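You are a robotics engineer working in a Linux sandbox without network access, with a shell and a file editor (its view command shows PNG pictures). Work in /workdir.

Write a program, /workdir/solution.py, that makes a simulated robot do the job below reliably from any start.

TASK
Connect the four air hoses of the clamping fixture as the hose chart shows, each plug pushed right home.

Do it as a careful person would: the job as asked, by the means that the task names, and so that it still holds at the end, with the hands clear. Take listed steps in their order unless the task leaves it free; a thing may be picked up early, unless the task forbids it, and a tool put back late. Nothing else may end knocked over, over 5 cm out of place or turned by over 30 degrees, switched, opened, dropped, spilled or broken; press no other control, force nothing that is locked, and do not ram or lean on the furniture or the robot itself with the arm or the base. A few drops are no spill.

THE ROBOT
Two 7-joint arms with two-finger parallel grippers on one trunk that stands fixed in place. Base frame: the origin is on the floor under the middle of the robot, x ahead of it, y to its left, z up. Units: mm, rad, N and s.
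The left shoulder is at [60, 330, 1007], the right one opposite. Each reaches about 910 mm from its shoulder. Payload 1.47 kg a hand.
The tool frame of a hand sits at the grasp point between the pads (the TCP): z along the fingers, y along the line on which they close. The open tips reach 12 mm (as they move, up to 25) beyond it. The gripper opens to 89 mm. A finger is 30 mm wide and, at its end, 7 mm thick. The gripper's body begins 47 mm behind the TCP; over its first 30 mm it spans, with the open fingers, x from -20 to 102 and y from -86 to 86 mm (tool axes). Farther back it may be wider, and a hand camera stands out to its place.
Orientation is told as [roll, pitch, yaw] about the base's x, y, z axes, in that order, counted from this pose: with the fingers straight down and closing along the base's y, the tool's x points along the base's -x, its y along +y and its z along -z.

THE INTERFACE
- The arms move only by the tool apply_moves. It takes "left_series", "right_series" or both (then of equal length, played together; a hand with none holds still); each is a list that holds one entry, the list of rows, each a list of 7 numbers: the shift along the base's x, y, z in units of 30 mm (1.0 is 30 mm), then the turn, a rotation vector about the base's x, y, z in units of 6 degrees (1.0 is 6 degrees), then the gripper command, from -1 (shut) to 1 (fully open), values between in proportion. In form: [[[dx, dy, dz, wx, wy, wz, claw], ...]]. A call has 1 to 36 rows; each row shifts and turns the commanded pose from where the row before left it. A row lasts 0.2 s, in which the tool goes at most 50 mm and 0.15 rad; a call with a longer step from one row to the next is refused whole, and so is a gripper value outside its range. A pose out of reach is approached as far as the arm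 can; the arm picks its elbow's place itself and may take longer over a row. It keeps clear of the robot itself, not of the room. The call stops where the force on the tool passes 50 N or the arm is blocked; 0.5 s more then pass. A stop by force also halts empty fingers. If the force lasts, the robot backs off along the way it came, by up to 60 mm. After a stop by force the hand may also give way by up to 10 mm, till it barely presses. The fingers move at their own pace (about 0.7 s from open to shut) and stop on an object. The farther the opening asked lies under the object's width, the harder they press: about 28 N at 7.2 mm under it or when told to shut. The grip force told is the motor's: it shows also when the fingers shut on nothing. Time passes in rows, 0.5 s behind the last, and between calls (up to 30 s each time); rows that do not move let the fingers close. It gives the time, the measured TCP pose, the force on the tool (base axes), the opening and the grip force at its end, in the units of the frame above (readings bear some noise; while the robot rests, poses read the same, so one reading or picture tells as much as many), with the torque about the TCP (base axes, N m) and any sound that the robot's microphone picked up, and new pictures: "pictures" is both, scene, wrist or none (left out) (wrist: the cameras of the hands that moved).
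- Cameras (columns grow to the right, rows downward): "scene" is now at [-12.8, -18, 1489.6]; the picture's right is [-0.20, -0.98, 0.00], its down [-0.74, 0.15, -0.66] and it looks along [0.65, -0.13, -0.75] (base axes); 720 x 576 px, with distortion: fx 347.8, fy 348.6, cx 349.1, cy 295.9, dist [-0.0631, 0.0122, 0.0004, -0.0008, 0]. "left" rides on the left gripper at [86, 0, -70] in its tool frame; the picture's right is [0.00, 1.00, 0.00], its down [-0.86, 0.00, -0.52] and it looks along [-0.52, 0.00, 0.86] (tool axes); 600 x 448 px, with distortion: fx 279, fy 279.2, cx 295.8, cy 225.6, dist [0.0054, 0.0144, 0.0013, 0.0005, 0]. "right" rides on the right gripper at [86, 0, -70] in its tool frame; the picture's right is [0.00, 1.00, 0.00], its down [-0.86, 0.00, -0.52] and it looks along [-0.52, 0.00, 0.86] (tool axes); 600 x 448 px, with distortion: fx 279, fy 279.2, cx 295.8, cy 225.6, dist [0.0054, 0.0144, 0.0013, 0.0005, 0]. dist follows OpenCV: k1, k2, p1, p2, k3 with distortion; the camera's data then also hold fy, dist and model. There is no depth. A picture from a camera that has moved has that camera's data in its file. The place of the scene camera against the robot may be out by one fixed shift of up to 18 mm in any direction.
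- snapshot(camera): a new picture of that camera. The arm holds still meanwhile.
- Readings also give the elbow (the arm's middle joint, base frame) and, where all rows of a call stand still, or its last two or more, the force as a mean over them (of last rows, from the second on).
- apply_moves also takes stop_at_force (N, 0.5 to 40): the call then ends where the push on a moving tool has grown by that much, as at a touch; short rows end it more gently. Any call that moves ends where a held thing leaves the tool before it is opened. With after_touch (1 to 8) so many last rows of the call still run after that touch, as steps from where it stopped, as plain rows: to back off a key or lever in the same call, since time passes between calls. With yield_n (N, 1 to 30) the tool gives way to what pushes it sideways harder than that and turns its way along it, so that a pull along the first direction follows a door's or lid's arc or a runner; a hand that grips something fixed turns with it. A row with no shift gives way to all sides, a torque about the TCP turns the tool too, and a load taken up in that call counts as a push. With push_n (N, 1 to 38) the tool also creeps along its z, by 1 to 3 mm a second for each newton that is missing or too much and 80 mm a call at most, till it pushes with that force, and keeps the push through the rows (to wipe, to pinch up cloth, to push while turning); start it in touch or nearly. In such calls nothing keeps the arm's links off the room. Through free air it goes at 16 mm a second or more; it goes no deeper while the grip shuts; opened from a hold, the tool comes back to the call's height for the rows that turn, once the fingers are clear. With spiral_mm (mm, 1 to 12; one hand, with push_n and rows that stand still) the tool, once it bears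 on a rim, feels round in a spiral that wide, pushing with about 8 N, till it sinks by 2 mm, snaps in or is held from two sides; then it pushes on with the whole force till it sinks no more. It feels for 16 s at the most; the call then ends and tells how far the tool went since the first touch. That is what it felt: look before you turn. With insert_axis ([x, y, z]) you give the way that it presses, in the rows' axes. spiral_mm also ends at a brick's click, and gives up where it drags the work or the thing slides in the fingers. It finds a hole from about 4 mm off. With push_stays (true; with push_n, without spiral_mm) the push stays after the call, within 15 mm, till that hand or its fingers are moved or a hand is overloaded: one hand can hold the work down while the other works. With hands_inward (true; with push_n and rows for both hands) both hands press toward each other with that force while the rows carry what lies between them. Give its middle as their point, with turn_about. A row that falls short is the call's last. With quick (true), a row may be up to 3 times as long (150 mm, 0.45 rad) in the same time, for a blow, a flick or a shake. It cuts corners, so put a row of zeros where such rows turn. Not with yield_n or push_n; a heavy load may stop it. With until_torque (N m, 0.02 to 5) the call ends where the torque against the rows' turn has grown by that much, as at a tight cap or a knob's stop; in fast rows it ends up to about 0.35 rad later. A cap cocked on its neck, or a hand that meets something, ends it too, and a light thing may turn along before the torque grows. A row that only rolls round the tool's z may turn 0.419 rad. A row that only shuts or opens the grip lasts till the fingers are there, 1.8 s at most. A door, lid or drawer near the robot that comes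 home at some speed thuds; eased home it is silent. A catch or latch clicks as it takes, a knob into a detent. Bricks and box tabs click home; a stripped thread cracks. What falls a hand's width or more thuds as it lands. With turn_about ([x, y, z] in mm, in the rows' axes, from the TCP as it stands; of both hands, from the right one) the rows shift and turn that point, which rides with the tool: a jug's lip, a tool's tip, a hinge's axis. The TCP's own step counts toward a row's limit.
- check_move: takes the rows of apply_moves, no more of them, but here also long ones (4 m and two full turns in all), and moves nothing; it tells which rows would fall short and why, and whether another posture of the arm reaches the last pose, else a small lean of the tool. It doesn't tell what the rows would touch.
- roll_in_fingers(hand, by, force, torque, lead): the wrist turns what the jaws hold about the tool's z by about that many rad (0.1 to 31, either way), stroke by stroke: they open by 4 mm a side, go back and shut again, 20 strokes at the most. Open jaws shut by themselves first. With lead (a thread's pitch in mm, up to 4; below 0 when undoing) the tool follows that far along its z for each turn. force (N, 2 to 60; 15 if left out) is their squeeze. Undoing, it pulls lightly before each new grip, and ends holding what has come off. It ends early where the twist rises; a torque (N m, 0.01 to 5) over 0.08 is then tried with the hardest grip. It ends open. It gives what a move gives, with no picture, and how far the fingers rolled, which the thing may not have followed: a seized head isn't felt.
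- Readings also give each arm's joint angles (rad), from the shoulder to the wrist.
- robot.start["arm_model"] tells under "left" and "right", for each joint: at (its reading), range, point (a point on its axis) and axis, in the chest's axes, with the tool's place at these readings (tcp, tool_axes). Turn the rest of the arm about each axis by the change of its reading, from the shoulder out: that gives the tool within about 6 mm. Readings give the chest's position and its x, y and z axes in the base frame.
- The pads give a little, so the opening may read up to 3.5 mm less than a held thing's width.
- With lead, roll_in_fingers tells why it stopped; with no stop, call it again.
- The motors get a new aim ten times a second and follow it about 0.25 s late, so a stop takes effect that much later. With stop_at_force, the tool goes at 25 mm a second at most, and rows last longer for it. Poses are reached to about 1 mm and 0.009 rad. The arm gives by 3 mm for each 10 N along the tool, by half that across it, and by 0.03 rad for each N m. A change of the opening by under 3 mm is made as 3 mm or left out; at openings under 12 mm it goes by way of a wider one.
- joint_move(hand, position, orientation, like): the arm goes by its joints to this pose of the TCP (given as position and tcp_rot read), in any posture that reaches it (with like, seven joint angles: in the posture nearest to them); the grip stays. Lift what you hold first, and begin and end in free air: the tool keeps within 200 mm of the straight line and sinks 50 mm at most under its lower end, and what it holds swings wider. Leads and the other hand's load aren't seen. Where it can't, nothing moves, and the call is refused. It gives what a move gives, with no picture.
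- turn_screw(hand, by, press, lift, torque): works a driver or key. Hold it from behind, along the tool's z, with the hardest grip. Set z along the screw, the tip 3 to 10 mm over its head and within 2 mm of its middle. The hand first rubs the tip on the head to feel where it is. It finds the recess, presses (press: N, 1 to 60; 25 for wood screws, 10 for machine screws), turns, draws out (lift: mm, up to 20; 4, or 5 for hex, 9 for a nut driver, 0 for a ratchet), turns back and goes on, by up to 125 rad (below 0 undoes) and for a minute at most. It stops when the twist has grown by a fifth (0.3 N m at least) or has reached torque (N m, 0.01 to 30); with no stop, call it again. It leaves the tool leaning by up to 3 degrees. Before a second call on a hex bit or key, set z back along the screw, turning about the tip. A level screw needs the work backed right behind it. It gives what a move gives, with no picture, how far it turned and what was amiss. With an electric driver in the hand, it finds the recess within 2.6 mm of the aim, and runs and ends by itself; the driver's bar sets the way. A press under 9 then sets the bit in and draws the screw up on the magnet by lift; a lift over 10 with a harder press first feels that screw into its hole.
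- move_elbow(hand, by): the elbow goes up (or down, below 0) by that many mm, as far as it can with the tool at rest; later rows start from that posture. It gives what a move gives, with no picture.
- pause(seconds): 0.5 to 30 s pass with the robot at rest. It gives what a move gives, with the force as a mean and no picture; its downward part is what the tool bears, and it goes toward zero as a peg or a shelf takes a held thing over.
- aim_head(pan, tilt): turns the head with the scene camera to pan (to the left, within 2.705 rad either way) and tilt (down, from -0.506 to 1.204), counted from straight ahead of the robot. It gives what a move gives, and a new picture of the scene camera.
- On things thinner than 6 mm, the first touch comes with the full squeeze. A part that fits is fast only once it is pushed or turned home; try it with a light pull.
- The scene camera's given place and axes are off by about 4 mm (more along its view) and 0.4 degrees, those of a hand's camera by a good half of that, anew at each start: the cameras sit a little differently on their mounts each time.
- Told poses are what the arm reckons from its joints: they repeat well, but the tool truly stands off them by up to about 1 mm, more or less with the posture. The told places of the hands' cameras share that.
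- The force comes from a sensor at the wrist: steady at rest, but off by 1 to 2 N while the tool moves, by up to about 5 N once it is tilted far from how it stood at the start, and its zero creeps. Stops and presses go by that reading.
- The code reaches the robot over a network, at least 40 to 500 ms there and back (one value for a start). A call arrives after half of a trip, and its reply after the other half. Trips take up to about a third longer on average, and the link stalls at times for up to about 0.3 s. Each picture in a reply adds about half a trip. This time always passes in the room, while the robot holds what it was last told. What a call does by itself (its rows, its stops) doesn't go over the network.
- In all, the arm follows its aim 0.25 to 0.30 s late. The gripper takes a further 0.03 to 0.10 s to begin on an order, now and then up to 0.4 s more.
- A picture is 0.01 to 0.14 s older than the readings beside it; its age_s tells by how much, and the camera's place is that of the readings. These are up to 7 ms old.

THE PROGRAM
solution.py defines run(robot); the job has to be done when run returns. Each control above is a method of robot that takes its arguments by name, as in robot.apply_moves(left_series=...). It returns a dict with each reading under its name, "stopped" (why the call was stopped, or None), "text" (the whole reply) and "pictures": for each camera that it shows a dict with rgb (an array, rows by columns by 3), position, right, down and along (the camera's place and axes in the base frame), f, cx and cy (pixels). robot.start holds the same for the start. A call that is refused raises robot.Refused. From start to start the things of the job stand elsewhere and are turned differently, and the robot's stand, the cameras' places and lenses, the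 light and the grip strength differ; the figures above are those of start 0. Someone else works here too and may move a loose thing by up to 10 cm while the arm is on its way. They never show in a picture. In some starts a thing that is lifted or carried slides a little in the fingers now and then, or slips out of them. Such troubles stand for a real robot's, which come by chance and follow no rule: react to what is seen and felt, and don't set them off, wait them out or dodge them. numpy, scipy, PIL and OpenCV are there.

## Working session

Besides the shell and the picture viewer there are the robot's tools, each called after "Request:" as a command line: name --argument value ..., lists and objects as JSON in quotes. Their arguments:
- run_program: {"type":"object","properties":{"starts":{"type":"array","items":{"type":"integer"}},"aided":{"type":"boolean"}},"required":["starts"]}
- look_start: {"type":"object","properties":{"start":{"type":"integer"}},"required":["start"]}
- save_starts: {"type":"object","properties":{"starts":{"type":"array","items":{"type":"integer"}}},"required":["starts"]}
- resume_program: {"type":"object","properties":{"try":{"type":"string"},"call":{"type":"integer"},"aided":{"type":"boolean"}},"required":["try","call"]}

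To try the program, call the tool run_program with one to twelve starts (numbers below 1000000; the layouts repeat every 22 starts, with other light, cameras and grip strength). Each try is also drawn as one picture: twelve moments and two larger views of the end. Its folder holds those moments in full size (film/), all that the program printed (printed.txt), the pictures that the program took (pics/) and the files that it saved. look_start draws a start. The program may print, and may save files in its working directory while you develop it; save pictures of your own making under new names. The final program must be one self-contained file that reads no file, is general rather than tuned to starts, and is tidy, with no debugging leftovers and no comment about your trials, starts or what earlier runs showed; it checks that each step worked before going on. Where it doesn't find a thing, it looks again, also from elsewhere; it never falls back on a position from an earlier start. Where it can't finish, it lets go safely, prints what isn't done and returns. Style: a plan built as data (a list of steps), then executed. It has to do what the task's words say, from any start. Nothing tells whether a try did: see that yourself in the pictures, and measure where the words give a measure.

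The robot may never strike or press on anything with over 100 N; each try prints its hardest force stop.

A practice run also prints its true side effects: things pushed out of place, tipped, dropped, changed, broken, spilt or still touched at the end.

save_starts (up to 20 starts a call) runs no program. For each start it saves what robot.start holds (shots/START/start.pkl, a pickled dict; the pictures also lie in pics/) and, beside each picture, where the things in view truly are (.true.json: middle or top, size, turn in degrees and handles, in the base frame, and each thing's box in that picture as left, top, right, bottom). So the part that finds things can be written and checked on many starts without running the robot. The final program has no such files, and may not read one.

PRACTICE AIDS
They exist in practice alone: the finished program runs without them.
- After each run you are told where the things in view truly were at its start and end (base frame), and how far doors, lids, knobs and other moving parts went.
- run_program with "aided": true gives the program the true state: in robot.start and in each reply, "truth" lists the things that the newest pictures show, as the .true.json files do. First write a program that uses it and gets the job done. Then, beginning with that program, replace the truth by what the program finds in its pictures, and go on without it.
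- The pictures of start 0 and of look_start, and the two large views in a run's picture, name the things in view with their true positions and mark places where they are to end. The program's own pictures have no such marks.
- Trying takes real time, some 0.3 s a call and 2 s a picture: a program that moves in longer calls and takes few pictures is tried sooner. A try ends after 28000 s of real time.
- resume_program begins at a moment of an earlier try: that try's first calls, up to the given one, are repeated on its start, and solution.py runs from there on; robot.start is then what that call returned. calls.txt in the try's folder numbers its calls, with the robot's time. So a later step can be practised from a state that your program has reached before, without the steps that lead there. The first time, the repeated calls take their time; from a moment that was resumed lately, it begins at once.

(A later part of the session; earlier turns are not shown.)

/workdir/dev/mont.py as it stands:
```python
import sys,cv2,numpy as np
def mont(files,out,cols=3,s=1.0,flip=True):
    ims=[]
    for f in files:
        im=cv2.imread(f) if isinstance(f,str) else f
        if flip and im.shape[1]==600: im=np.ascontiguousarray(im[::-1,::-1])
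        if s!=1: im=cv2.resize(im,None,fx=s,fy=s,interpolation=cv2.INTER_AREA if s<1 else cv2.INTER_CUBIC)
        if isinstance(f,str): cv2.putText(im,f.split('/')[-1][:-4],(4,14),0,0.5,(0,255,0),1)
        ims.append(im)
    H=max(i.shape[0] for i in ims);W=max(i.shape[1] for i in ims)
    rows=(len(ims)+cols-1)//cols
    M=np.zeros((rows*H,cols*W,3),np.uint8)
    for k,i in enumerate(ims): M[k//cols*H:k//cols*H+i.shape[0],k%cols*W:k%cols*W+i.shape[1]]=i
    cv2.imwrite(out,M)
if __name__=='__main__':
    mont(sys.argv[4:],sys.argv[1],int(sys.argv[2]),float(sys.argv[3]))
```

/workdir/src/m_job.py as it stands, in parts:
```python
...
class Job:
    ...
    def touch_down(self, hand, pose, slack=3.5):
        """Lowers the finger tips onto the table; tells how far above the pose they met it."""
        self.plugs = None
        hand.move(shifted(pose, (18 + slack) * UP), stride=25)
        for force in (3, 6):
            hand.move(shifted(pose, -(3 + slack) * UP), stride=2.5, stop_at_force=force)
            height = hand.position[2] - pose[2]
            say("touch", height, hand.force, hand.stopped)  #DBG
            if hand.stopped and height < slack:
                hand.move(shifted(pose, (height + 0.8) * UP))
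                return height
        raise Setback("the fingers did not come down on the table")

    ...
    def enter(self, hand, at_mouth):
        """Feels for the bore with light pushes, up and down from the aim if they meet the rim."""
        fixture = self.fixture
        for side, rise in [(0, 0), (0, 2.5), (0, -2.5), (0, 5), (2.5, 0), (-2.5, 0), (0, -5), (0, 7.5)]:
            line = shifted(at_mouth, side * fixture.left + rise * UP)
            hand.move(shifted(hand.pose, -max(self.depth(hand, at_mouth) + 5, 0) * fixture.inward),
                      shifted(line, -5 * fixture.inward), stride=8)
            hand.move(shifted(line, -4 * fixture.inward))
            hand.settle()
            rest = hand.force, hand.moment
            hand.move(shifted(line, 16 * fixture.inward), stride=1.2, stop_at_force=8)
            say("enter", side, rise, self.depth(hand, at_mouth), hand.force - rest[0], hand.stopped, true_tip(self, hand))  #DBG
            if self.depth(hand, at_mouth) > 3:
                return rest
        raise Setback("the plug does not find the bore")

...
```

View /workdir/tmp/a.png

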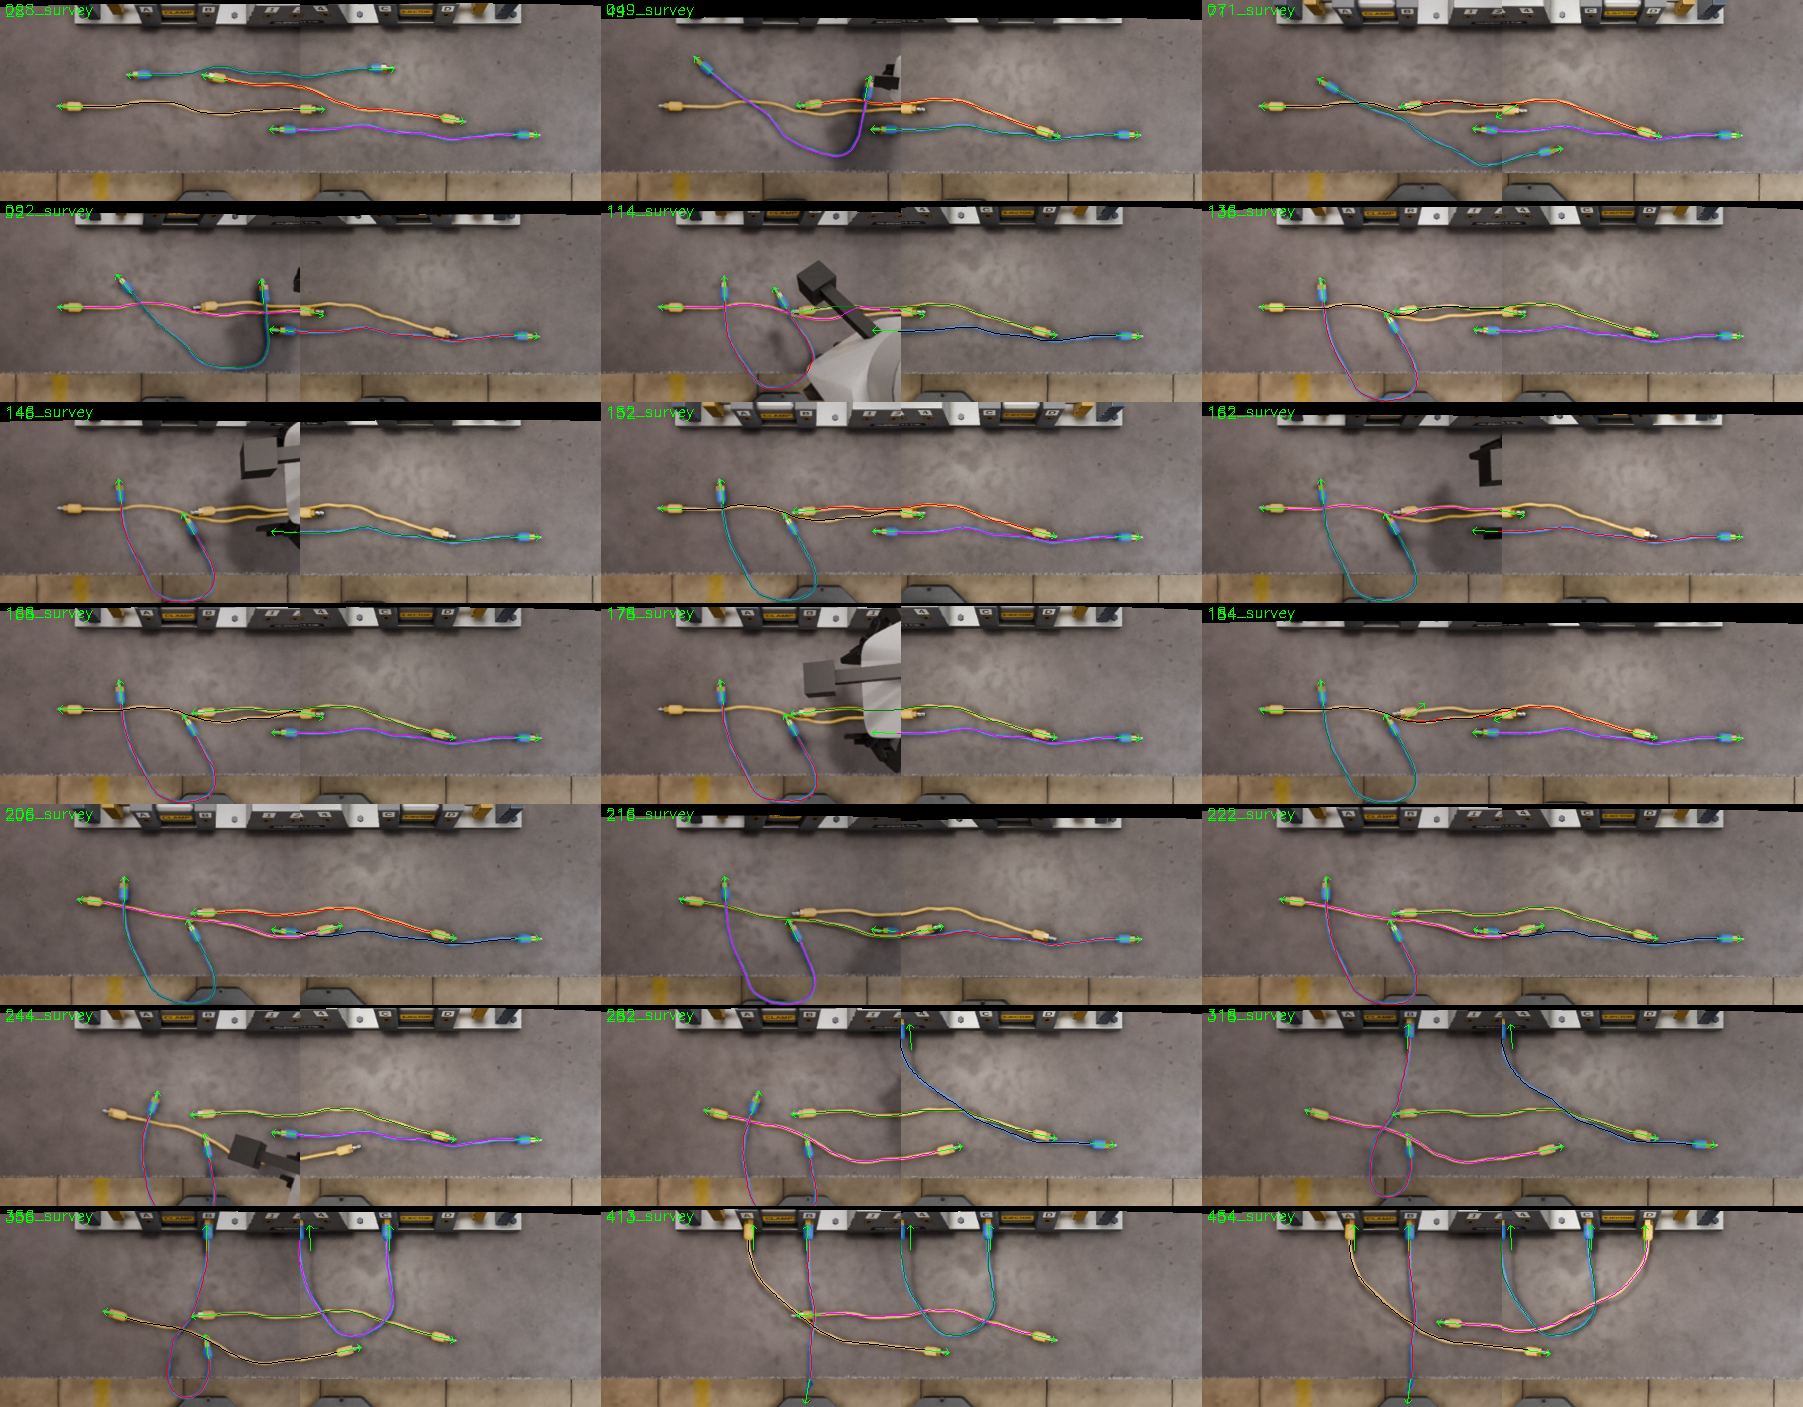

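```bash
cd /workdir; sed -i "s/hand.force, hand.stopped)  #DBG/bool(hand.stopped))  #DBG/; s/hand.force - rest\[0\], hand.stopped, true_tip/hand.force - rest[0], true_tip/" src/m_job.py; sed -n '/\[256\] mouth/,/\[278\]/p' runs/021_start0/dbg.txt | cut -c1-130;  sed -n '/\[314\]/,$p' runs/021_start0/dbg.txt | sed 's/stopped in row.*tool got//' | cut -c1-170; cd runs/021_start0/pics; ls *.png | tr '\n' ' ' | cut -c1-900
```

```text
  [256] mouth 3 2.21 4.30 0.90
  [256] held slide 0.69 side 1.30 head 5.31 m 0.80 gap 16.00 true-seen [-3.2 -1.9 -0.8] z 787.00 90
  [260] enter 0 0 7.51 [ 1.9  0.3 -1.1] stopped in row 14 (right hand): the force on the tool changed by as much as was asked; the
  [261]      press 0.1 [-1.9  0.1 -1.2] M 0.01 -0.01 [ 1.9  0.  -0.1]  
  [262]      press 1.1 [-4.7  0.2 -1. ] M -0.02 -0.01 [2.9 0.2 0.1]  
  [263]      press 2.3 [-7.8 -1.2  1.4] M -0.02 -0.01 [ 3.7 -0.1  0.1]  
  [264]      press 3.1 [-11.5  -0.7   2.8] M -0.04 -0.02 [ 4.9 -0.4 -0.2]  
  [265]      press 3.3 [-13.8  -0.9   3.8] M -0.02 -0.01 [ 6.7 -1.1 -0.3]  
  [266]      press 3.8 [-17.5  -0.9   5.3] M 0.05 -0.02 [ 8.2 -2.1  0.4]  
  [267]      press 3.9 [-19.   -0.5   5.1] M 0.03 -0.02 [10.1 -3.   1. ]  
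  [268]      press 4.2 [-21.4   0.5   4.8] M 0.06 -0.05 [11.8 -3.8  1.6]  
  [269]      press 4.1 [-24.8   0.1   4.7] M 0.07 -0.03 [13.9 -4.1  2.5]  
  [270]      press 4.3 [-28.2  -0.2   4.7] M 0.09 -0.04 [15.7 -4.7  3.7]  
  [271]      press 5.2 [-30.1   0.1   3.3] M 0.06 -0.06 [16.8 -5.1  5.1]  
  [272]      press 6.0 [-32.2   0.3   2.9] M 0.06 -0.05 [18.  -6.   6.3]  
  [273]      press 10.7 [-26.7   2.2   0.2] M 0.02 -0.27 [15.3 -6.2  7.2] SNAP 
  [274] pressed True 17.41
  [278] short 0.16 -0.37 0.95 ([674.0, -142.0, 786.0], 92)
  [314] short -0.99 0.10 0.96 ([675.0, 45.0, 787.0], 89)
blue plug into port B: done
  [318] survey b (-202,168,6):96-B:98 c4 | y (-144,176,94):96-(-184,-257,-103):96 c7 | y (-208,-87,-77):97-(-144,333,74):95 c5 | b (-200,-362,-93):98-3:95 c4
  [322] hover [-203.5 -367.1] -93.75 m 0.99 vs survey [ 5.2 -2.9  0. ] room 99.00 true-seen [-3.4 -0.9  0.6] 90
  [326] touch 0.60 [-0.1  0.4  0.5] 
  [328] grip 15.60
  [330] mouth C 1.40 5.42 0.84
  [330] held slide 0.14 side 1.18 head 2.24 m 0.78 gap 15.60 true-seen [-3.1 -1.  -0.7] z 787.00 91
  [334] enter 0 0 5.08 [-0.9  0.1 -0.1]  ([665.0, -285.0, 786.0], 91)
  [335]      press -0.0 [-5.3  0.1  1.8] M 0.01 -0.01 [ 2.   0.1 -0.1]  
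  [336]      press 0.4 [-9.9 -0.   3.5] M 0.02 -0.02 [ 3.6  0.  -0. ]  
  [337]      press 1.6 [-13.   -0.2   4.3] M 0.01 0.00 [4.4 0.1 0.6]  
  [338]      press 4.9 [-8.9 -0.6  1.3] M -0.04 0.01 [ 3.1 -0.2  0.8]  
  [339]      press 5.1 [-14.2  -0.3   3.5] M -0.03 0.01 [ 4.9 -0.6  0.7]  
  [340]      press 5.4 [-16.4  -0.3   4.4] M -0.02 0.01 [ 6.6 -1.   0.7]  
  [341]      press 6.0 [-19.7  -0.3   5.8] M 0.01 -0.01 [ 8.  -1.2  0.8]  
  [342]      press 6.6 [-23.9  -0.2   6.6] M 0.07 -0.04 [ 9.4 -1.6  1.8]  
  [343]      press 6.8 [-25.4  -0.2   5.9] M 0.05 -0.02 [11.2 -2.1  3.2]  
  [344]      press 7.4 [-28.6   0.1   5.6] M 0.04 -0.03 [12.6 -2.5  4.1]  
  [345]      press 7.9 [-31.8   0.3   4.2] M 0.01 -0.05 [14.1 -2.7  5.3]  
  [346]      press 8.2 [-33.7   0.2   3.9] M 0.06 -0.07 [15.8 -3.1  6.3]  
  [347]      press 12.2 [-27.4   1.1   0.5] M 0.17 -0.09 [13.8 -3.2  7.4] SNAP 
  [348] pressed True 16.58
  [352] short -0.31 0.11 0.97 ([675.0, -285.0, 786.0], 92)
blue plug into port C: done
  [356] survey b (-202,167,6):96-B:98 c4 | y (-146,173,94):89-(-186,-256,-103):95 c6 | b C:98-3:95 c5 | y (-208,-88,-77):97-(-144,333,74):95 c5
  [360] hover [-144.8  335.3] 74.35 m 0.97 vs survey [1.9 1.  0. ] room 99.00 true-seen [-1.3 -0.   0.6] 90
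  [364] touch 0.30 [ 0.1 -0.4  0.7] 
  [366] grip 16.00
  [368] mouth A 1.63 2.43 0.87
  [368] held slide 2.01 side -0.92 head 3.32 m 0.66 gap 16.00 true-seen [-4.   1.4 -0.2] z 787.00 90
  [370] HEARD thud
  [372] enter 0 0 8.19 [ 0.4 -0.3 -1.5]  ([665.0, 142.0, 786.0], 94)
  [373]      press 0.1 [-5.   0.2 -0.1] M 0.00 -0.01 [ 1.9  0.  -0.2]  
  [374]      press 0.6 [-8.4  1.2  1. ] M -0.00 -0.00 [ 3.4  0.1 -0.2]  
  [375]      press 1.0 [-11.2   1.2   2. ] M 0.02 0.00 [5.  0.7 0.1]  
  [376]      press 1.6 [-13.5   0.6   2.1] M 0.02 0.01 [6.4 1.6 0.4]  
  [377]      press 4.3 [-10.7  -0.8   0.9] M 0.05 0.03 [5.7 2.3 0.4]  
  [378]      press 4.6 [-15.2   0.1   2.4] M 0.09 -0.00 [7.4 2.8 1.1]  
  [379]      press 5.2 [-18.   -1.2   1. ] M 0.03 0.02 [8.8 3.3 2.2]  
  [380]      press 5.3 [-21.2  -0.3   2. ] M 0.06 0.02 [10.7  3.6  2.9]  
  [381]      press 6.2 [-23.2  -0.4   2.1] M 0.06 0.02 [11.8  4.   3.7]  
  [382]      press 8.2 [-22.   -1.3   0.3] M 0.03 0.02 [11.8  4.3  3.9]  
  [383] pressed False 15.90
  [387] short 2.83 -0.58 0.89 ([670.0, 142.0, 786.0], 93)
  [391] STOPPED stopped in row 2 (left hand): the held thing left the tool; the commanded pose is now the measured one
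  [393]      press 1.1 [-1.4  0.4  0.1] M -0.02 -0.00 [0.9 0.1 0.3]  
  [394]      press 3.5 [-0.3 -0.1  0.1] M 0.02 0.02 [0.5 0.1 0.2]  
  [395]      press 5.4 [-1.1  0.4  0.2] M 0.04 -0.00 [0.6 0.5 0.4]  
  [396]      press 6.1 [-4.1  0.5  1.2] M 0.07 0.01 [1.9 0.4 0.7]  
  [397]      press 6.4 [-7.8  1.3  1.7] M 0.13 -0.00 [3.6 0.7 1.2]  
  [398]      press 6.5 [-10.2   0.5   1.6] M 0.11 0.03 [5.5 1.7 2.7]  
  [399]      press 6.6 [-12.5  -0.4   0.2] M 0.09 0.08 [7.4 2.4 4.4]  
  [400]      press 6.6 [-15.4   0.1  -1. ] M 0.05 0.07 [9.4 2.9 5.8]  
  [401]      press 6.7 [-17.2  -0.2  -1.8] M 0.03 0.08 [11.3  3.5  7.3]  
  [402]      press 7.2 [-20.    0.2  -2.9] M 0.02 0.09 [12.8  3.3  8.8]  
  [403]      press 7.5 [-23.    0.4  -3. ] M 0.02 0.10 [14.5  3.5 10.2]  
  [404]      press 11.5 [-21.3   0.1  -3.4] M -0.09 0.14 [12.5  3.   8.6] SNAP 
  [409] short -1.31 -0.35 0.91 ([675.0, 143.0, 787.0], 89)
yellow plug into port A: done
  [413] survey b B:98-(-282,169,171):76 c15 | b C:98-3:95 c5 | y (-186,-256,-103):95-(-145,167,92):80 c9 | y A:90-(-211,-64,-95):96 c6
  [417] hover [-189.7 -262.2] -103.18 m 0.93 vs survey [ 6.1 -2.   0. ] room 99.00 true-seen [-3.4 -0.7  0.6] 90
  [421] touch 0.30 [-0.4  0.5  0.6] 
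  [423] grip 15.60
  [425] mouth D 0.70 4.28 0.79
  [425] held slide -1.27 side -1.26 head -3.43 m 0.69 gap 16.00 true-seen [-2.4  1.7 -0.7] z 786.00 90
  [429] enter 0 0 1.69 [-0.1 -0.2  0.3]  ([661.0, -380.0, 785.0], 90)
  [433] enter 0 2.50 5.98 [-0.5 -1.5 -2.2]  ([665.0, -382.0, 787.0], 90)
  [434]      press 0.1 [-5.9 -1.9 -0.4] M -0.03 0.00 [ 1.9 -0.1 -0.1]  
  [435]      press 0.6 [-9.2 -1.2  1.1] M 0.00 -0.02 [ 3.4 -1.  -0.3]  
  [436]      press 3.4 [-7.6 -0.5  0.8] M -0.04 -0.02 [ 2.6 -1.9 -0.4]  
  [437]      press 4.1 [-12.   -0.    2.4] M -0.02 -0.02 [ 3.9 -1.9 -0.9]  
  [438]      press 4.6 [-15.5   1.5   4.8] M -0.02 -0.04 [ 5.4 -2.6 -1.5]  
  [439]      press 5.5 [-18.6   2.5   6. ] M 0.03 -0.06 [ 6.5 -2.7 -1.5]  
  [440]      press 5.8 [-23.    2.4   7.6] M 0.08 -0.04 [ 8.2 -2.4 -1.1]  
  [441]      press 6.0 [-24.6   1.7   7. ] M 0.06 -0.03 [10.  -1.8 -0.3]  
  [442]      press 6.5 [-28.5   1.5   7.2] M 0.08 -0.04 [11.5 -1.7  0.8]  
  [443]      press 7.0 [-29.8   1.6   5.3] M 0.04 -0.04 [13.  -1.2  2. ]  
  [444]      press 7.4 [-35.1   1.7   7.4] M 0.12 -0.05 [14.6 -0.5  2.6]  
  [445]      press 10.3 [-33.3   0.4   4.5] M 0.09 -0.05 [13.7  0.3  4.3] SNAP 
  [446] pressed True 15.77
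  [450] short 0.42 0.16 0.95 ([674.0, -382.0, 786.0], 93)
yellow plug into port D: done
  [454] survey b B:98-(-283,168,172):79 c14 | b C:98-3:95 c7 | y D:91-(-160,95,86):93 c6 | y A:89-(-211,-63,-95):97 c6
000_left.png 000_right.png 000_scene.png 003_left.png 004_right.png 014_left.png 025_right.png 033_left.png 036_right.png 041_right.png 052_right.png 061_left.png 063_right.png 069_right.png 088_left.png 090_right.png 095_right.png 105_right.png 113_left.png 115_right.png 120_right.png 138_left.png 141_right.png 145_left.png 163_left.png 165_right.png 170_right.png 174_left.png 176_right.png 181_left.png 183_right.png 187_right.png 192_left.png 194_right.png 198_left.png 200_right.png 205_right.png 209_left.png 211_right.png 216_left.png 218_right.png 222_right.png 240_left.png 242_right.png 246_right.png 251_left.png 253_right.png 257_left.png 259_right.png 264_right.png 281_left.png 283_right.png 288_right.png 296_right.png 319_right.png 322_left.png 324_right.png 328_left.png 337_left.png 357_left.png 360_left.png 362_right.png 366_right.png 375_right.png 397_right.png 400_left.png 40
```

```bash
cd /workdir; cat > tmp/t.py <<'E'
import sys; sys.path.insert(0,'dev')
from lib import *
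d='runs/021_start0/pics/'
ims=[cv2.imread(d+n+'.png') for n in ('014_left','025_right','052_right','105_right','145_left','205_right')]
ims=[cv2.resize(i[:330,100:500],None,fx=1.5,fy=1.5,interpolation=cv2.INTER_CUBIC) for i in ims]
mont(ims,'tmp/a.png',3,1,flip=False)
E
python3 tmp/t.py
```

```text
(no output)
```

View /workdir/tmp/a.png

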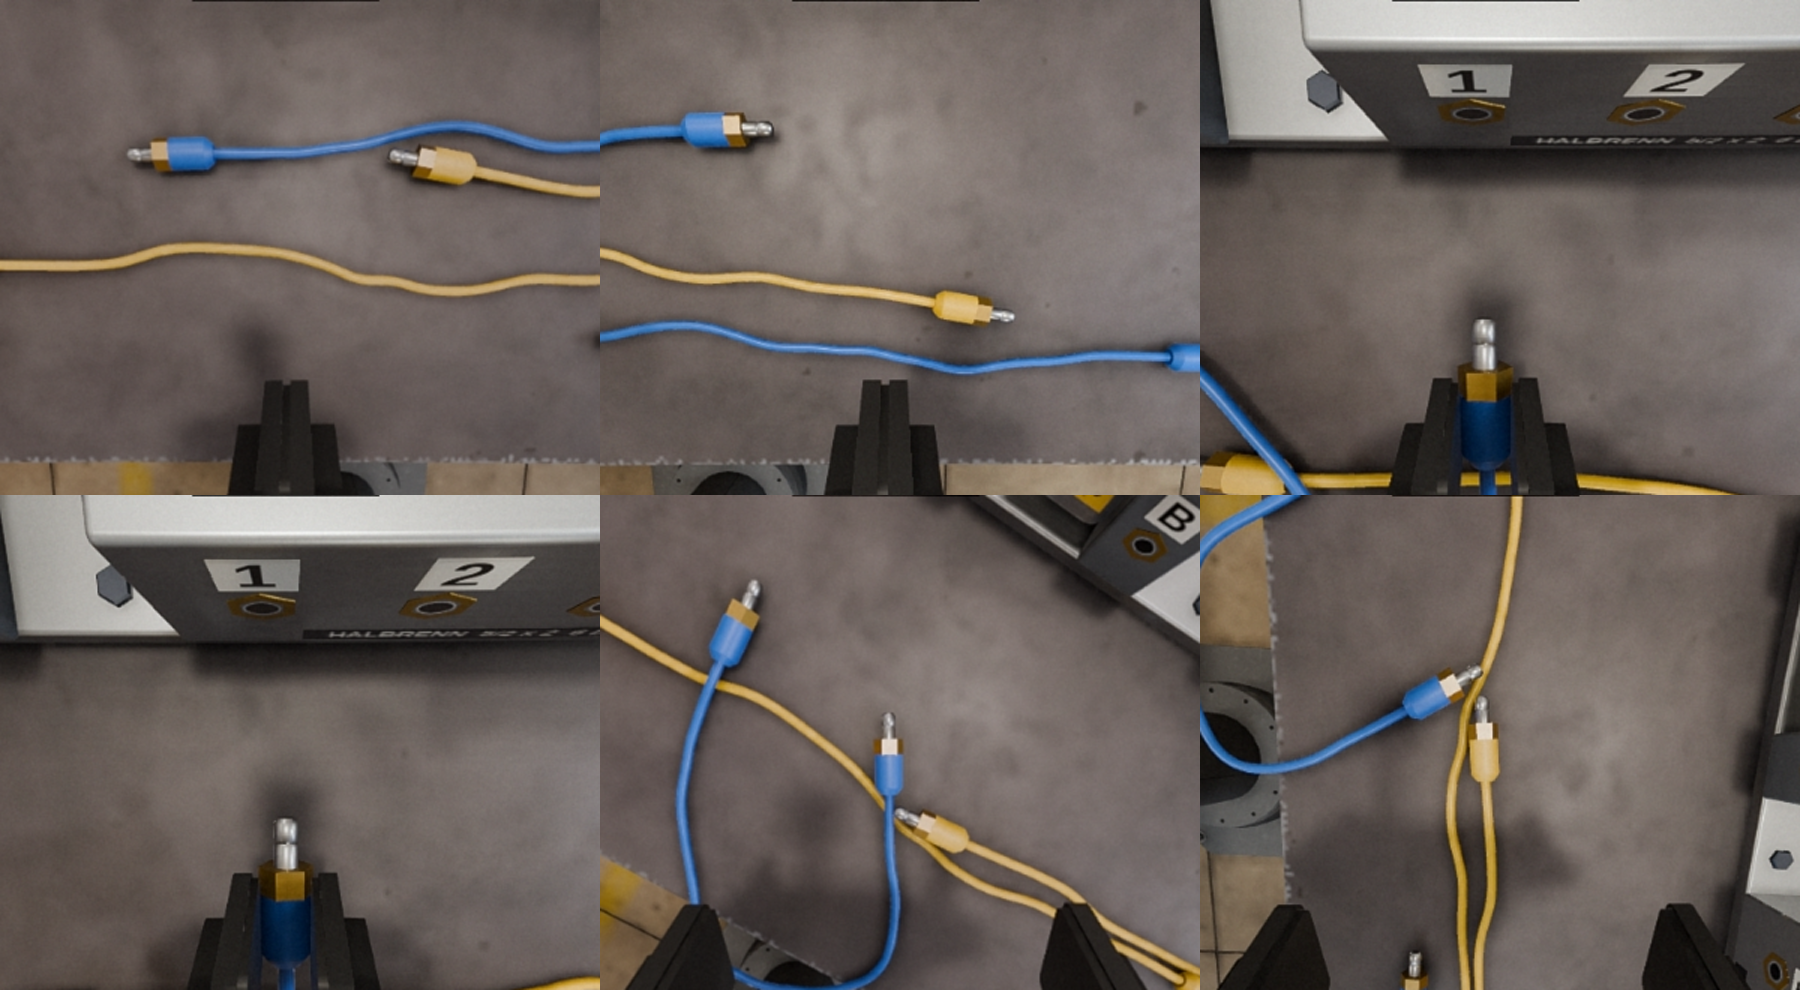

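```bash
cd /workdir
sed -n '/\[298\]/,/\[310\]/p' runs/021_start0/dbg.txt | cut -c1-90; for r in 008 012 013 014 016 018; do echo == $r; cut -c1-170 runs/${r}_start0/printed.txt | tail -22 | head -30 | awk 'NR%2==0'; done
```

```text
  [298] enter 0 0 6.02 [-0.3 -0.2  0.2] stopped in row 12 (left hand): the force on the to
  [299]      press -0.0 [-4.7  0.3  2.1] M 0.01 -0.02 [ 2.   0.1 -0.1]  
  [300]      press 0.3 [-9.   1.1  3.6] M 0.01 -0.01 [ 3.7  0.3 -0.2]  
  [301]      press 0.4 [-12.4   1.6   5.7] M 0.04 -0.02 [ 5.6  0.9 -0.2]  
  [302]      press 5.0 [-12.    0.7   4.9] M -0.03 -0.08 [3.  2.2 0.5]  
  [303]      press 5.4 [-7.7 -1.8  2.7] M 0.00 -0.01 [4.6 3.9 0.6]  
  [304]      press 5.8 [-10.3  -1.9   3.5] M -0.01 0.02 [6.2 4.5 0.8]  
  [305]      press 6.7 [-14.2  -1.4   4.7] M -0.01 0.02 [7.3 5.1 0.8]  
  [306]      press 7.1 [-16.5  -1.3   5.4] M 0.01 0.02 [8.9 5.8 1. ]  
  [307]      press 7.6 [-18.7  -1.7   4.7] M -0.00 0.01 [10.4  6.4  1.3]  
  [308]      press 8.0 [-22.6  -1.1   6.1] M 0.02 0.02 [12.   6.7  1.6]  
  [309]      press 11.9 [-17.1  -3.5   3.4] M -0.08 0.01 [10.1  7.   2.4] SNAP 
  [310] pressed True 17.62
== 008
   [665.   51.1 812.2] [651.2, 46.1, 807.3] [-22.4, 1.3, 1.3] [0.03, 0.45, 0.03] []
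   [667.   51.8 812.9] [651.6, 46.1, 807.4] [-26.3, 1.8, 1.9] [0.03, 0.55, 0.03] []
   plug [671.0, 46.0, 786.0] 69.0 92 [776.0, 796.0]
   [670.   52.7 814.4] [656.0, 46.0, 808.2] [-21.7, -1.4, -0.4] [-0.03, 0.54, 0.07] ['heard: snap']
   [668.   52.3 814.2] [656.0, 46.0, 808.2] [-17.5, -2.6, -1.8] [-0.09, 0.46, 0.04] []
   [664.   50.8 812.8] [655.8, 46.0, 808.1] [-11.7, -1.8, -2.4] [-0.05, 0.35, 0.03] []
   plug [675.0, 46.0, 787.0] 86.0 91 [777.0, 796.0]
   [658.   49.  810.2] [655.5, 46.0, 808.0] [0.0, -2.8, -4.7] [-0.07, 0.17, -0.08] []
   [654.   47.2 807.7] [655.3, 46.0, 808.0] [3.7, -2.9, -3.0] [-0.05, 0.03, -0.08] []
   [652.   46.4 806.7] [655.2, 46.0, 808.0] [7.4, -3.3, -3.1] [-0.05, -0.02, -0.09] []
   plug [675.0, 45.0, 787.0] 86.0 91 [777.0, 796.0]
== 012
['t: 26.0', 'left_position: [654.4, 45.7, 805.4]', 'left_tcp_rot: [0.002, 0.286, 3.127]', 'left_contact_force: [-0.7, 0.2, 0.6]', 'left_mean force: [-14.36, 2.47, 1.84]',
== 013
grip left gap 24.4 0.1 F [-0.1, -0.2, 0.1] None
   [611.9  43.2 805.3] [611.2, 43.5, 805.7] [0.2, 0.0, 0.1] [0.02, 0.04, 0.0] []
grip left gap 7.2 0.1 F [0.2, 0.0, 0.1] None
   [615.9  43.2 805.3] [614.7, 42.8, 805.5] [0.0, -0.1, 0.1] [0.02, 0.01, 0.0] []
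   [619.9  43.2 805.3] [619.0, 42.8, 805.4] [0.0, -0.2, 0.1] [0.04, 0.02, 0.0] []
   [623.9  43.1 805.3] [622.4, 43.2, 805.8] [0.1, -0.2, 0.0] [0.03, 0.02, 0.0] []
   [627.9  42.9 805.4] [627.0, 43.3, 805.1] [0.0, -0.1, 0.0] [0.02, 0.02, 0.0] []
   [631.9  42.8 805.4] [631.3, 43.6, 805.5] [0.0, -0.2, 0.0] [0.03, 0.01, 0.0] []
   [635.9  42.6 805.5] [634.6, 42.8, 805.6] [0.1, -0.1, 0.0] [0.03, 0.02, 0.0] []
   [639.9  42.5 805.4] [639.1, 43.0, 805.9] [0.0, 0.0, 0.0] [0.01, 0.01, 0.0] []
   plug [591.0, 32.0, 748.0] -10.0 90 [740.0, 756.0]
== 014
   [651.1  45.1 806.2] [648.2, 45.5, 805.7] [-5.3, 2.1, 0.8] [0.05, 0.1, 0.08] []
   [655.1  47.2 807.2] [648.5, 45.6, 805.9] [-12.5, 1.9, 2.3] [0.03, 0.21, 0.07] []
   [659.1  48.9 808.6] [649.7, 45.7, 806.2] [-17.2, 1.6, 1.3] [0.05, 0.32, 0.06] []
   [663.1  50.9 810.7] [650.2, 45.8, 806.4] [-23.2, 1.9, 2.3] [0.06, 0.44, 0.07] []
   [667.1  51.9 812.1] [650.9, 46.0, 806.6] [-27.6, 1.5, 2.1] [0.04, 0.57, 0.04] []
   [671.1  53.4 814.2] [652.0, 45.9, 806.4] [-30.6, 0.7, 0.8] [-0.03, 0.68, 0.05] []
   plug [675.0, 45.0, 787.0] 81.0 92 [776.0, 797.0]
== 016
   [649.5  51.7 803.6] [630.9, 45.1, 795.2] [-30.8, 0.4, 1.4] [0.02, 0.42, 0.03] []
   [653.5  52.2 805.4] [630.8, 45.0, 795.3] [-38.3, 1.9, 2.4] [0.07, 0.5, 0.09] []
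   [657.5  53.7 808.6] [631.1, 45.1, 795.5] [-39.8, -0.4, 2.5] [0.02, 0.51, 0.04] []
   [661.5  52.9 811.5] [631.3, 45.2, 795.6] [-41.2, -0.1, 4.0] [0.03, 0.51, 0.05] []
   [665.5  52.4 816.3] [631.8, 45.3, 795.7] [-3.2, 0.7, 1.9] [0.04, 0.03, 0.04] ['stops so far: 1', 'stopped in row 5 (left hand): the arm was blocked; the commanded pose
Traceback (most recent call last):
KeyError: 'left_mean force'
== 018
   [631.5  45.8 795.5] [629.7, 45.3, 795.4] [-4.0, 0.2, 1.3] [0.01, 0.05, 0.0] []
   [633.5  45.9 796.1] [629.8, 45.3, 795.5] [-6.0, 0.8, 1.1] [0.03, 0.07, 0.02] []
   [635.5  46.7 797.4] [630.0, 45.2, 795.6] [-10.2, 1.2, 1.2] [0.03, 0.1, 0.02] []
   [637.5  48.1 798.8] [630.1, 45.3, 795.7] [-13.5, 0.3, 1.0] [0.0, 0.17, 0.01] []
   [639.5  49.  800.7] [630.2, 45.5, 795.7] [-13.7, -0.9, -1.3] [0.0, 0.23, -0.01] []
   [641.5  49.2 802.1] [630.3, 45.6, 795.8] [-16.8, -1.1, -1.2] [0.0, 0.28, -0.01] []
   [643.5  49.2 803.7] [630.9, 45.9, 796.4] [-19.0, -0.1, -2.1] [-0.01, 0.31, -0.01] []
   [645.5  49.6 805. ] [631.2, 45.8, 796.4] [-23.6, 0.2, -2.2] [0.0, 0.38, 0.0] []
   [647.5  50.3 806.6] [631.8, 45.9, 796.6] [-24.0, -0.6, -3.2] [-0.01, 0.41, -0.01] []
   [649.5  50.5 807.9] [635.5, 46.0, 799.2] [-22.2, -1.1, -2.1] [0.01, 0.36, 0.02] ['heard: snap']
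   plug [675.0, 46.0, 787.0] 92.0 89 [778.0, 797.0]
```

```bash
cd /workdir && ls && cat dev/build.sh && wc -l src/*.py dev/*.py && cat src/a_geo.py src/b_fixture.py
```

```text
__pycache__
dev
pics
runs
shots
solution.py
src
start0
tmp
#!/bin/bash
# usage: build.sh [experiment.py]
cd /workdir
cat src/[a-y]_*.py ${1:-src/z_run.py} dev/wrap.py > solution.py
python3 -m py_compile solution.py
  104 src/a_geo.py
   95 src/b_fixture.py
  170 src/d_hoses.py
  133 src/h_hand.py
  426 src/m_job.py
   34 src/z_run.py
   52 dev/base.py
   25 dev/base2.py
   27 dev/cam.py
   10 dev/e1.py
   19 dev/exp.py
   37 dev/kin.py
   25 dev/lib.py
   16 dev/mont.py
   65 dev/wrap.py
 1238 total
"""Connects the four air hoses of the clamping fixture as the hose chart shows.

Units are mm, N and degrees.  A hand's pose is (x, y, z, heading, lean, roll): the
heading is the way in which the camera side of the hand points, the lean tips the
fingers toward that side, and the roll turns the hand about the heading.
"""
from dataclasses import dataclass
from itertools import permutations, product

import cv2
import numpy as np
from scipy import ndimage, optimize, spatial
from scipy.spatial.transform import Rotation

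# The fixture, from the middle of its row of ports: places to the left, heights.
PORTS = {"A": 262.0, "B": 166.0, "1": 66.0, "2": 22.0,
         "3": -22.0, "4": -66.0, "C": -166.0, "D": -262.0}
PORT_HEIGHT = 47.2
LABEL_RISE = 20.5

UP = np.array([0.0, 0.0, 1.0])


# ------------------------------------------------------------------ geometry

def ahead(heading):
    angle = np.radians(heading)
    return np.stack([np.cos(angle), np.sin(angle), np.zeros_like(angle)], axis=-1)


def wrap(angle):
    return (angle + 180.0) % 360.0 - 180.0


def attitude(heading, lean, roll):
    turn = Rotation.from_euler("ZXY", [heading, roll, -lean], degrees=True)
    return turn.as_matrix() @ np.diag([1.0, -1.0, -1.0])


class Picture:
    def __init__(self, data):
        self.rgb = np.asarray(data["rgb"], np.float32)
        self.grey = self.rgb.mean(axis=2)
        self.position = np.array(data["position"], float)
        u, _, vt = np.linalg.svd(np.array([data["right"], data["down"], data["along"]], float))
        self.axes = u @ vt
        self.focal = np.array([data["f"], data.get("fy", data["f"])], float)
        self.centre = np.array([data["cx"], data["cy"]], float)
        self.distortion = np.array(data.get("dist", np.zeros(5)), float)

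    def project(self, points):
        local = (points - self.position) @ self.axes.T
        x, y = np.moveaxis(local[..., :2] / np.maximum(local[..., 2:], 1e-3), -1, 0)
        k1, k2, p1, p2, k3 = self.distortion
        r = np.minimum(x * x + y * y, 4.0)
        gain = 1 + r * (k1 + r * (k2 + r * k3))
        bent = np.stack([x * gain + 2 * p1 * x * y + p2 * (r + 2 * x * x),
                         y * gain + 2 * p2 * x * y + p1 * (r + 2 * y * y)], axis=-1)
        return bent * self.focal + self.centre

    def sample(self, layer, points):
        """Values of an image layer at a 2-D grid of points; NaN outside the picture."""
        pixels = np.clip(self.project(points), -9, 9999).astype(np.float32)
        return cv2.remap(layer, pixels[..., 0], pixels[..., 1], cv2.INTER_LINEAR,
                         borderValue=(np.nan,) * 3)


def grid(origin, row_way, rows, column_way, columns):
    return origin + rows[:, None, None] * row_way + columns[None, :, None] * column_way


def span(low, high, step):
    return np.arange(low, high + step / 2, step)


def distances(points, others):
    """Level distance from each point to the nearest of the others."""
    if not len(others):
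        return np.full(len(points), np.inf)
    return spatial.cKDTree(np.array(others)[:, :2]).query(np.array(points)[:, :2])[0]


def inside(value, low, high, blur):
    """1 between low and high, 0 outside, with soft edges."""
    return np.clip(np.minimum(value - low, high - value) / blur + 0.5, 0, 1)


def likeness(seen, model):
    """Correlation of two arrays over the entries that are in view."""
    known = np.isfinite(seen)
    if known.mean() < 0.7:
        return 0.0
    a, b = seen[known] - seen[known].mean(), model[known] - model[known].mean()
    return float(a @ b / np.sqrt((a @ a) * (b @ b) + 1e-6))


def climb(score, start, steps):
    """The nearby arguments that give the highest score, and that score."""
    start = np.array(start, float)
    simplex = np.vstack([start, start + np.diag(steps)])
    best = optimize.minimize(lambda x: -score(x), start, method="Nelder-Mead",
                             options={"initial_simplex": simplex, "xatol": 0.03, "fatol": 1e-3})
    return best.x, -best.fun


# ------------------------------------------------------------------ the fixture

@dataclass
class Fixture:
    middle: np.ndarray
    heading: float

    @property
    def inward(self):
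        return ahead(self.heading)

    @property
    def left(self):
        return ahead(self.heading + 90)

    @property
    def table(self):
        return self.middle[2] - PORT_HEIGHT

    def port(self, name):
        return self.middle + PORTS[name] * self.left

    @property
    def axes(self):
        return np.array([self.inward, self.left, UP])

    def local(self, points):
        return (points - self.middle) @ self.axes.T

    def over_table(self, depth, side, height=0.0):
        return self.middle + np.array([depth, side, height - PORT_HEIGHT]) @ self.axes

    def in_the_way(self, points):
        """Whether any of the points lies in the fixture's blocks or in its valves."""
        depth, side, rise = self.local(points).T
        blocks, valves = (depth > -4) & (rise < 36), (depth > 8) & (rise < 64)
        return bool(np.any((blocks | valves) & (np.abs(side) < 390)))


def port_pattern(step):
    """Heights, side offsets and brightness of a port's hole with the label over it."""
    rise, side = span(-10, 30, step), span(-14, 14, step)
    v, u = rise[:, None] - LABEL_RISE, side[None, :]
    label = inside(u, -9, 9, 1.5) * inside(v, -8, 8, 1.5)
    letter = inside(u, -3.5, 3.5, 2) * inside(v, -5.5, 5.5, 2)
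    hole = inside(np.hypot(rise[:, None], u), -9, 4, 1.5)
    return rise, side, (label - 0.6 * letter - 0.6 * hole).astype(np.float32)


def port_likeness(picture, place, heading, step=1.0):
    rise, side, pattern = port_pattern(step)
    face = grid(place, UP, rise, ahead(heading + 90), side)
    return likeness(picture.sample(picture.grey, face), pattern)


def find_fixture(pictures):
    """Sweeps upright planes through the room for the row of eight labelled ports."""
    depths, sides, heights = span(520, 900, 4), span(-700, 700, 2), span(700, 900, 2)
    rise, side, pattern = port_pattern(2.0)
    votes = []
    for depth in depths:
        plane = grid(depth * ahead(0), UP, heights, ahead(90), sides)
        views = [np.nan_to_num(p.sample(p.grey, plane)) for p in pictures]
        matches = [cv2.matchTemplate(v, pattern, cv2.TM_CCOEFF_NORMED) for v in views]
        votes.append(sum(ndimage.maximum_filter(np.clip(m, 0, 1) ** 2, 3) for m in matches))
    votes = np.array(votes)
    best = (0.0, None)
    for heading in span(-15, 15, 1):
        offsets = np.outer(list(PORTS.values()), ahead(heading + 90)[:2]) / [4, 2]
        total = sum(np.roll(votes, (-i, -j), (0, 2)) for i, j in np.rint(offsets).astype(int))
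        i, k, j = np.unravel_index(total.argmax(), total.shape)
        if total[i, k, j] > best[0]:
            best = (total[i, k, j], [depths[i], sides[j] - side[0], heights[k] - rise[0], heading])
    return fit_fixture(pictures, best[1]) if best[1] else None


def fit_fixture(pictures, guess):
    """Refines the fixture's place; each picture may be shifted by its camera's error."""
    def row_likeness(picture, pose):
        fixture = Fixture(np.array(pose[:3]), pose[3])
        return np.array([port_likeness(picture, fixture.port(n), pose[3]) for n in PORTS])

    fits, weights = [], []
    for picture in pictures:
        pose, _ = climb(lambda x: row_likeness(picture, x).sum(), guess, [3, 3, 3, 0.7])
        matched = row_likeness(picture, pose) > 0.5
        if matched.sum() >= 4:
            fits.append(pose)
            weights.append(np.ptp(np.array(list(PORTS.values()))[matched]) ** 2)
    if not fits or max(weights) < 400 ** 2:
        return None
    pose = np.average(fits, axis=0, weights=weights)
    return Fixture(pose[:3], pose[3])
```

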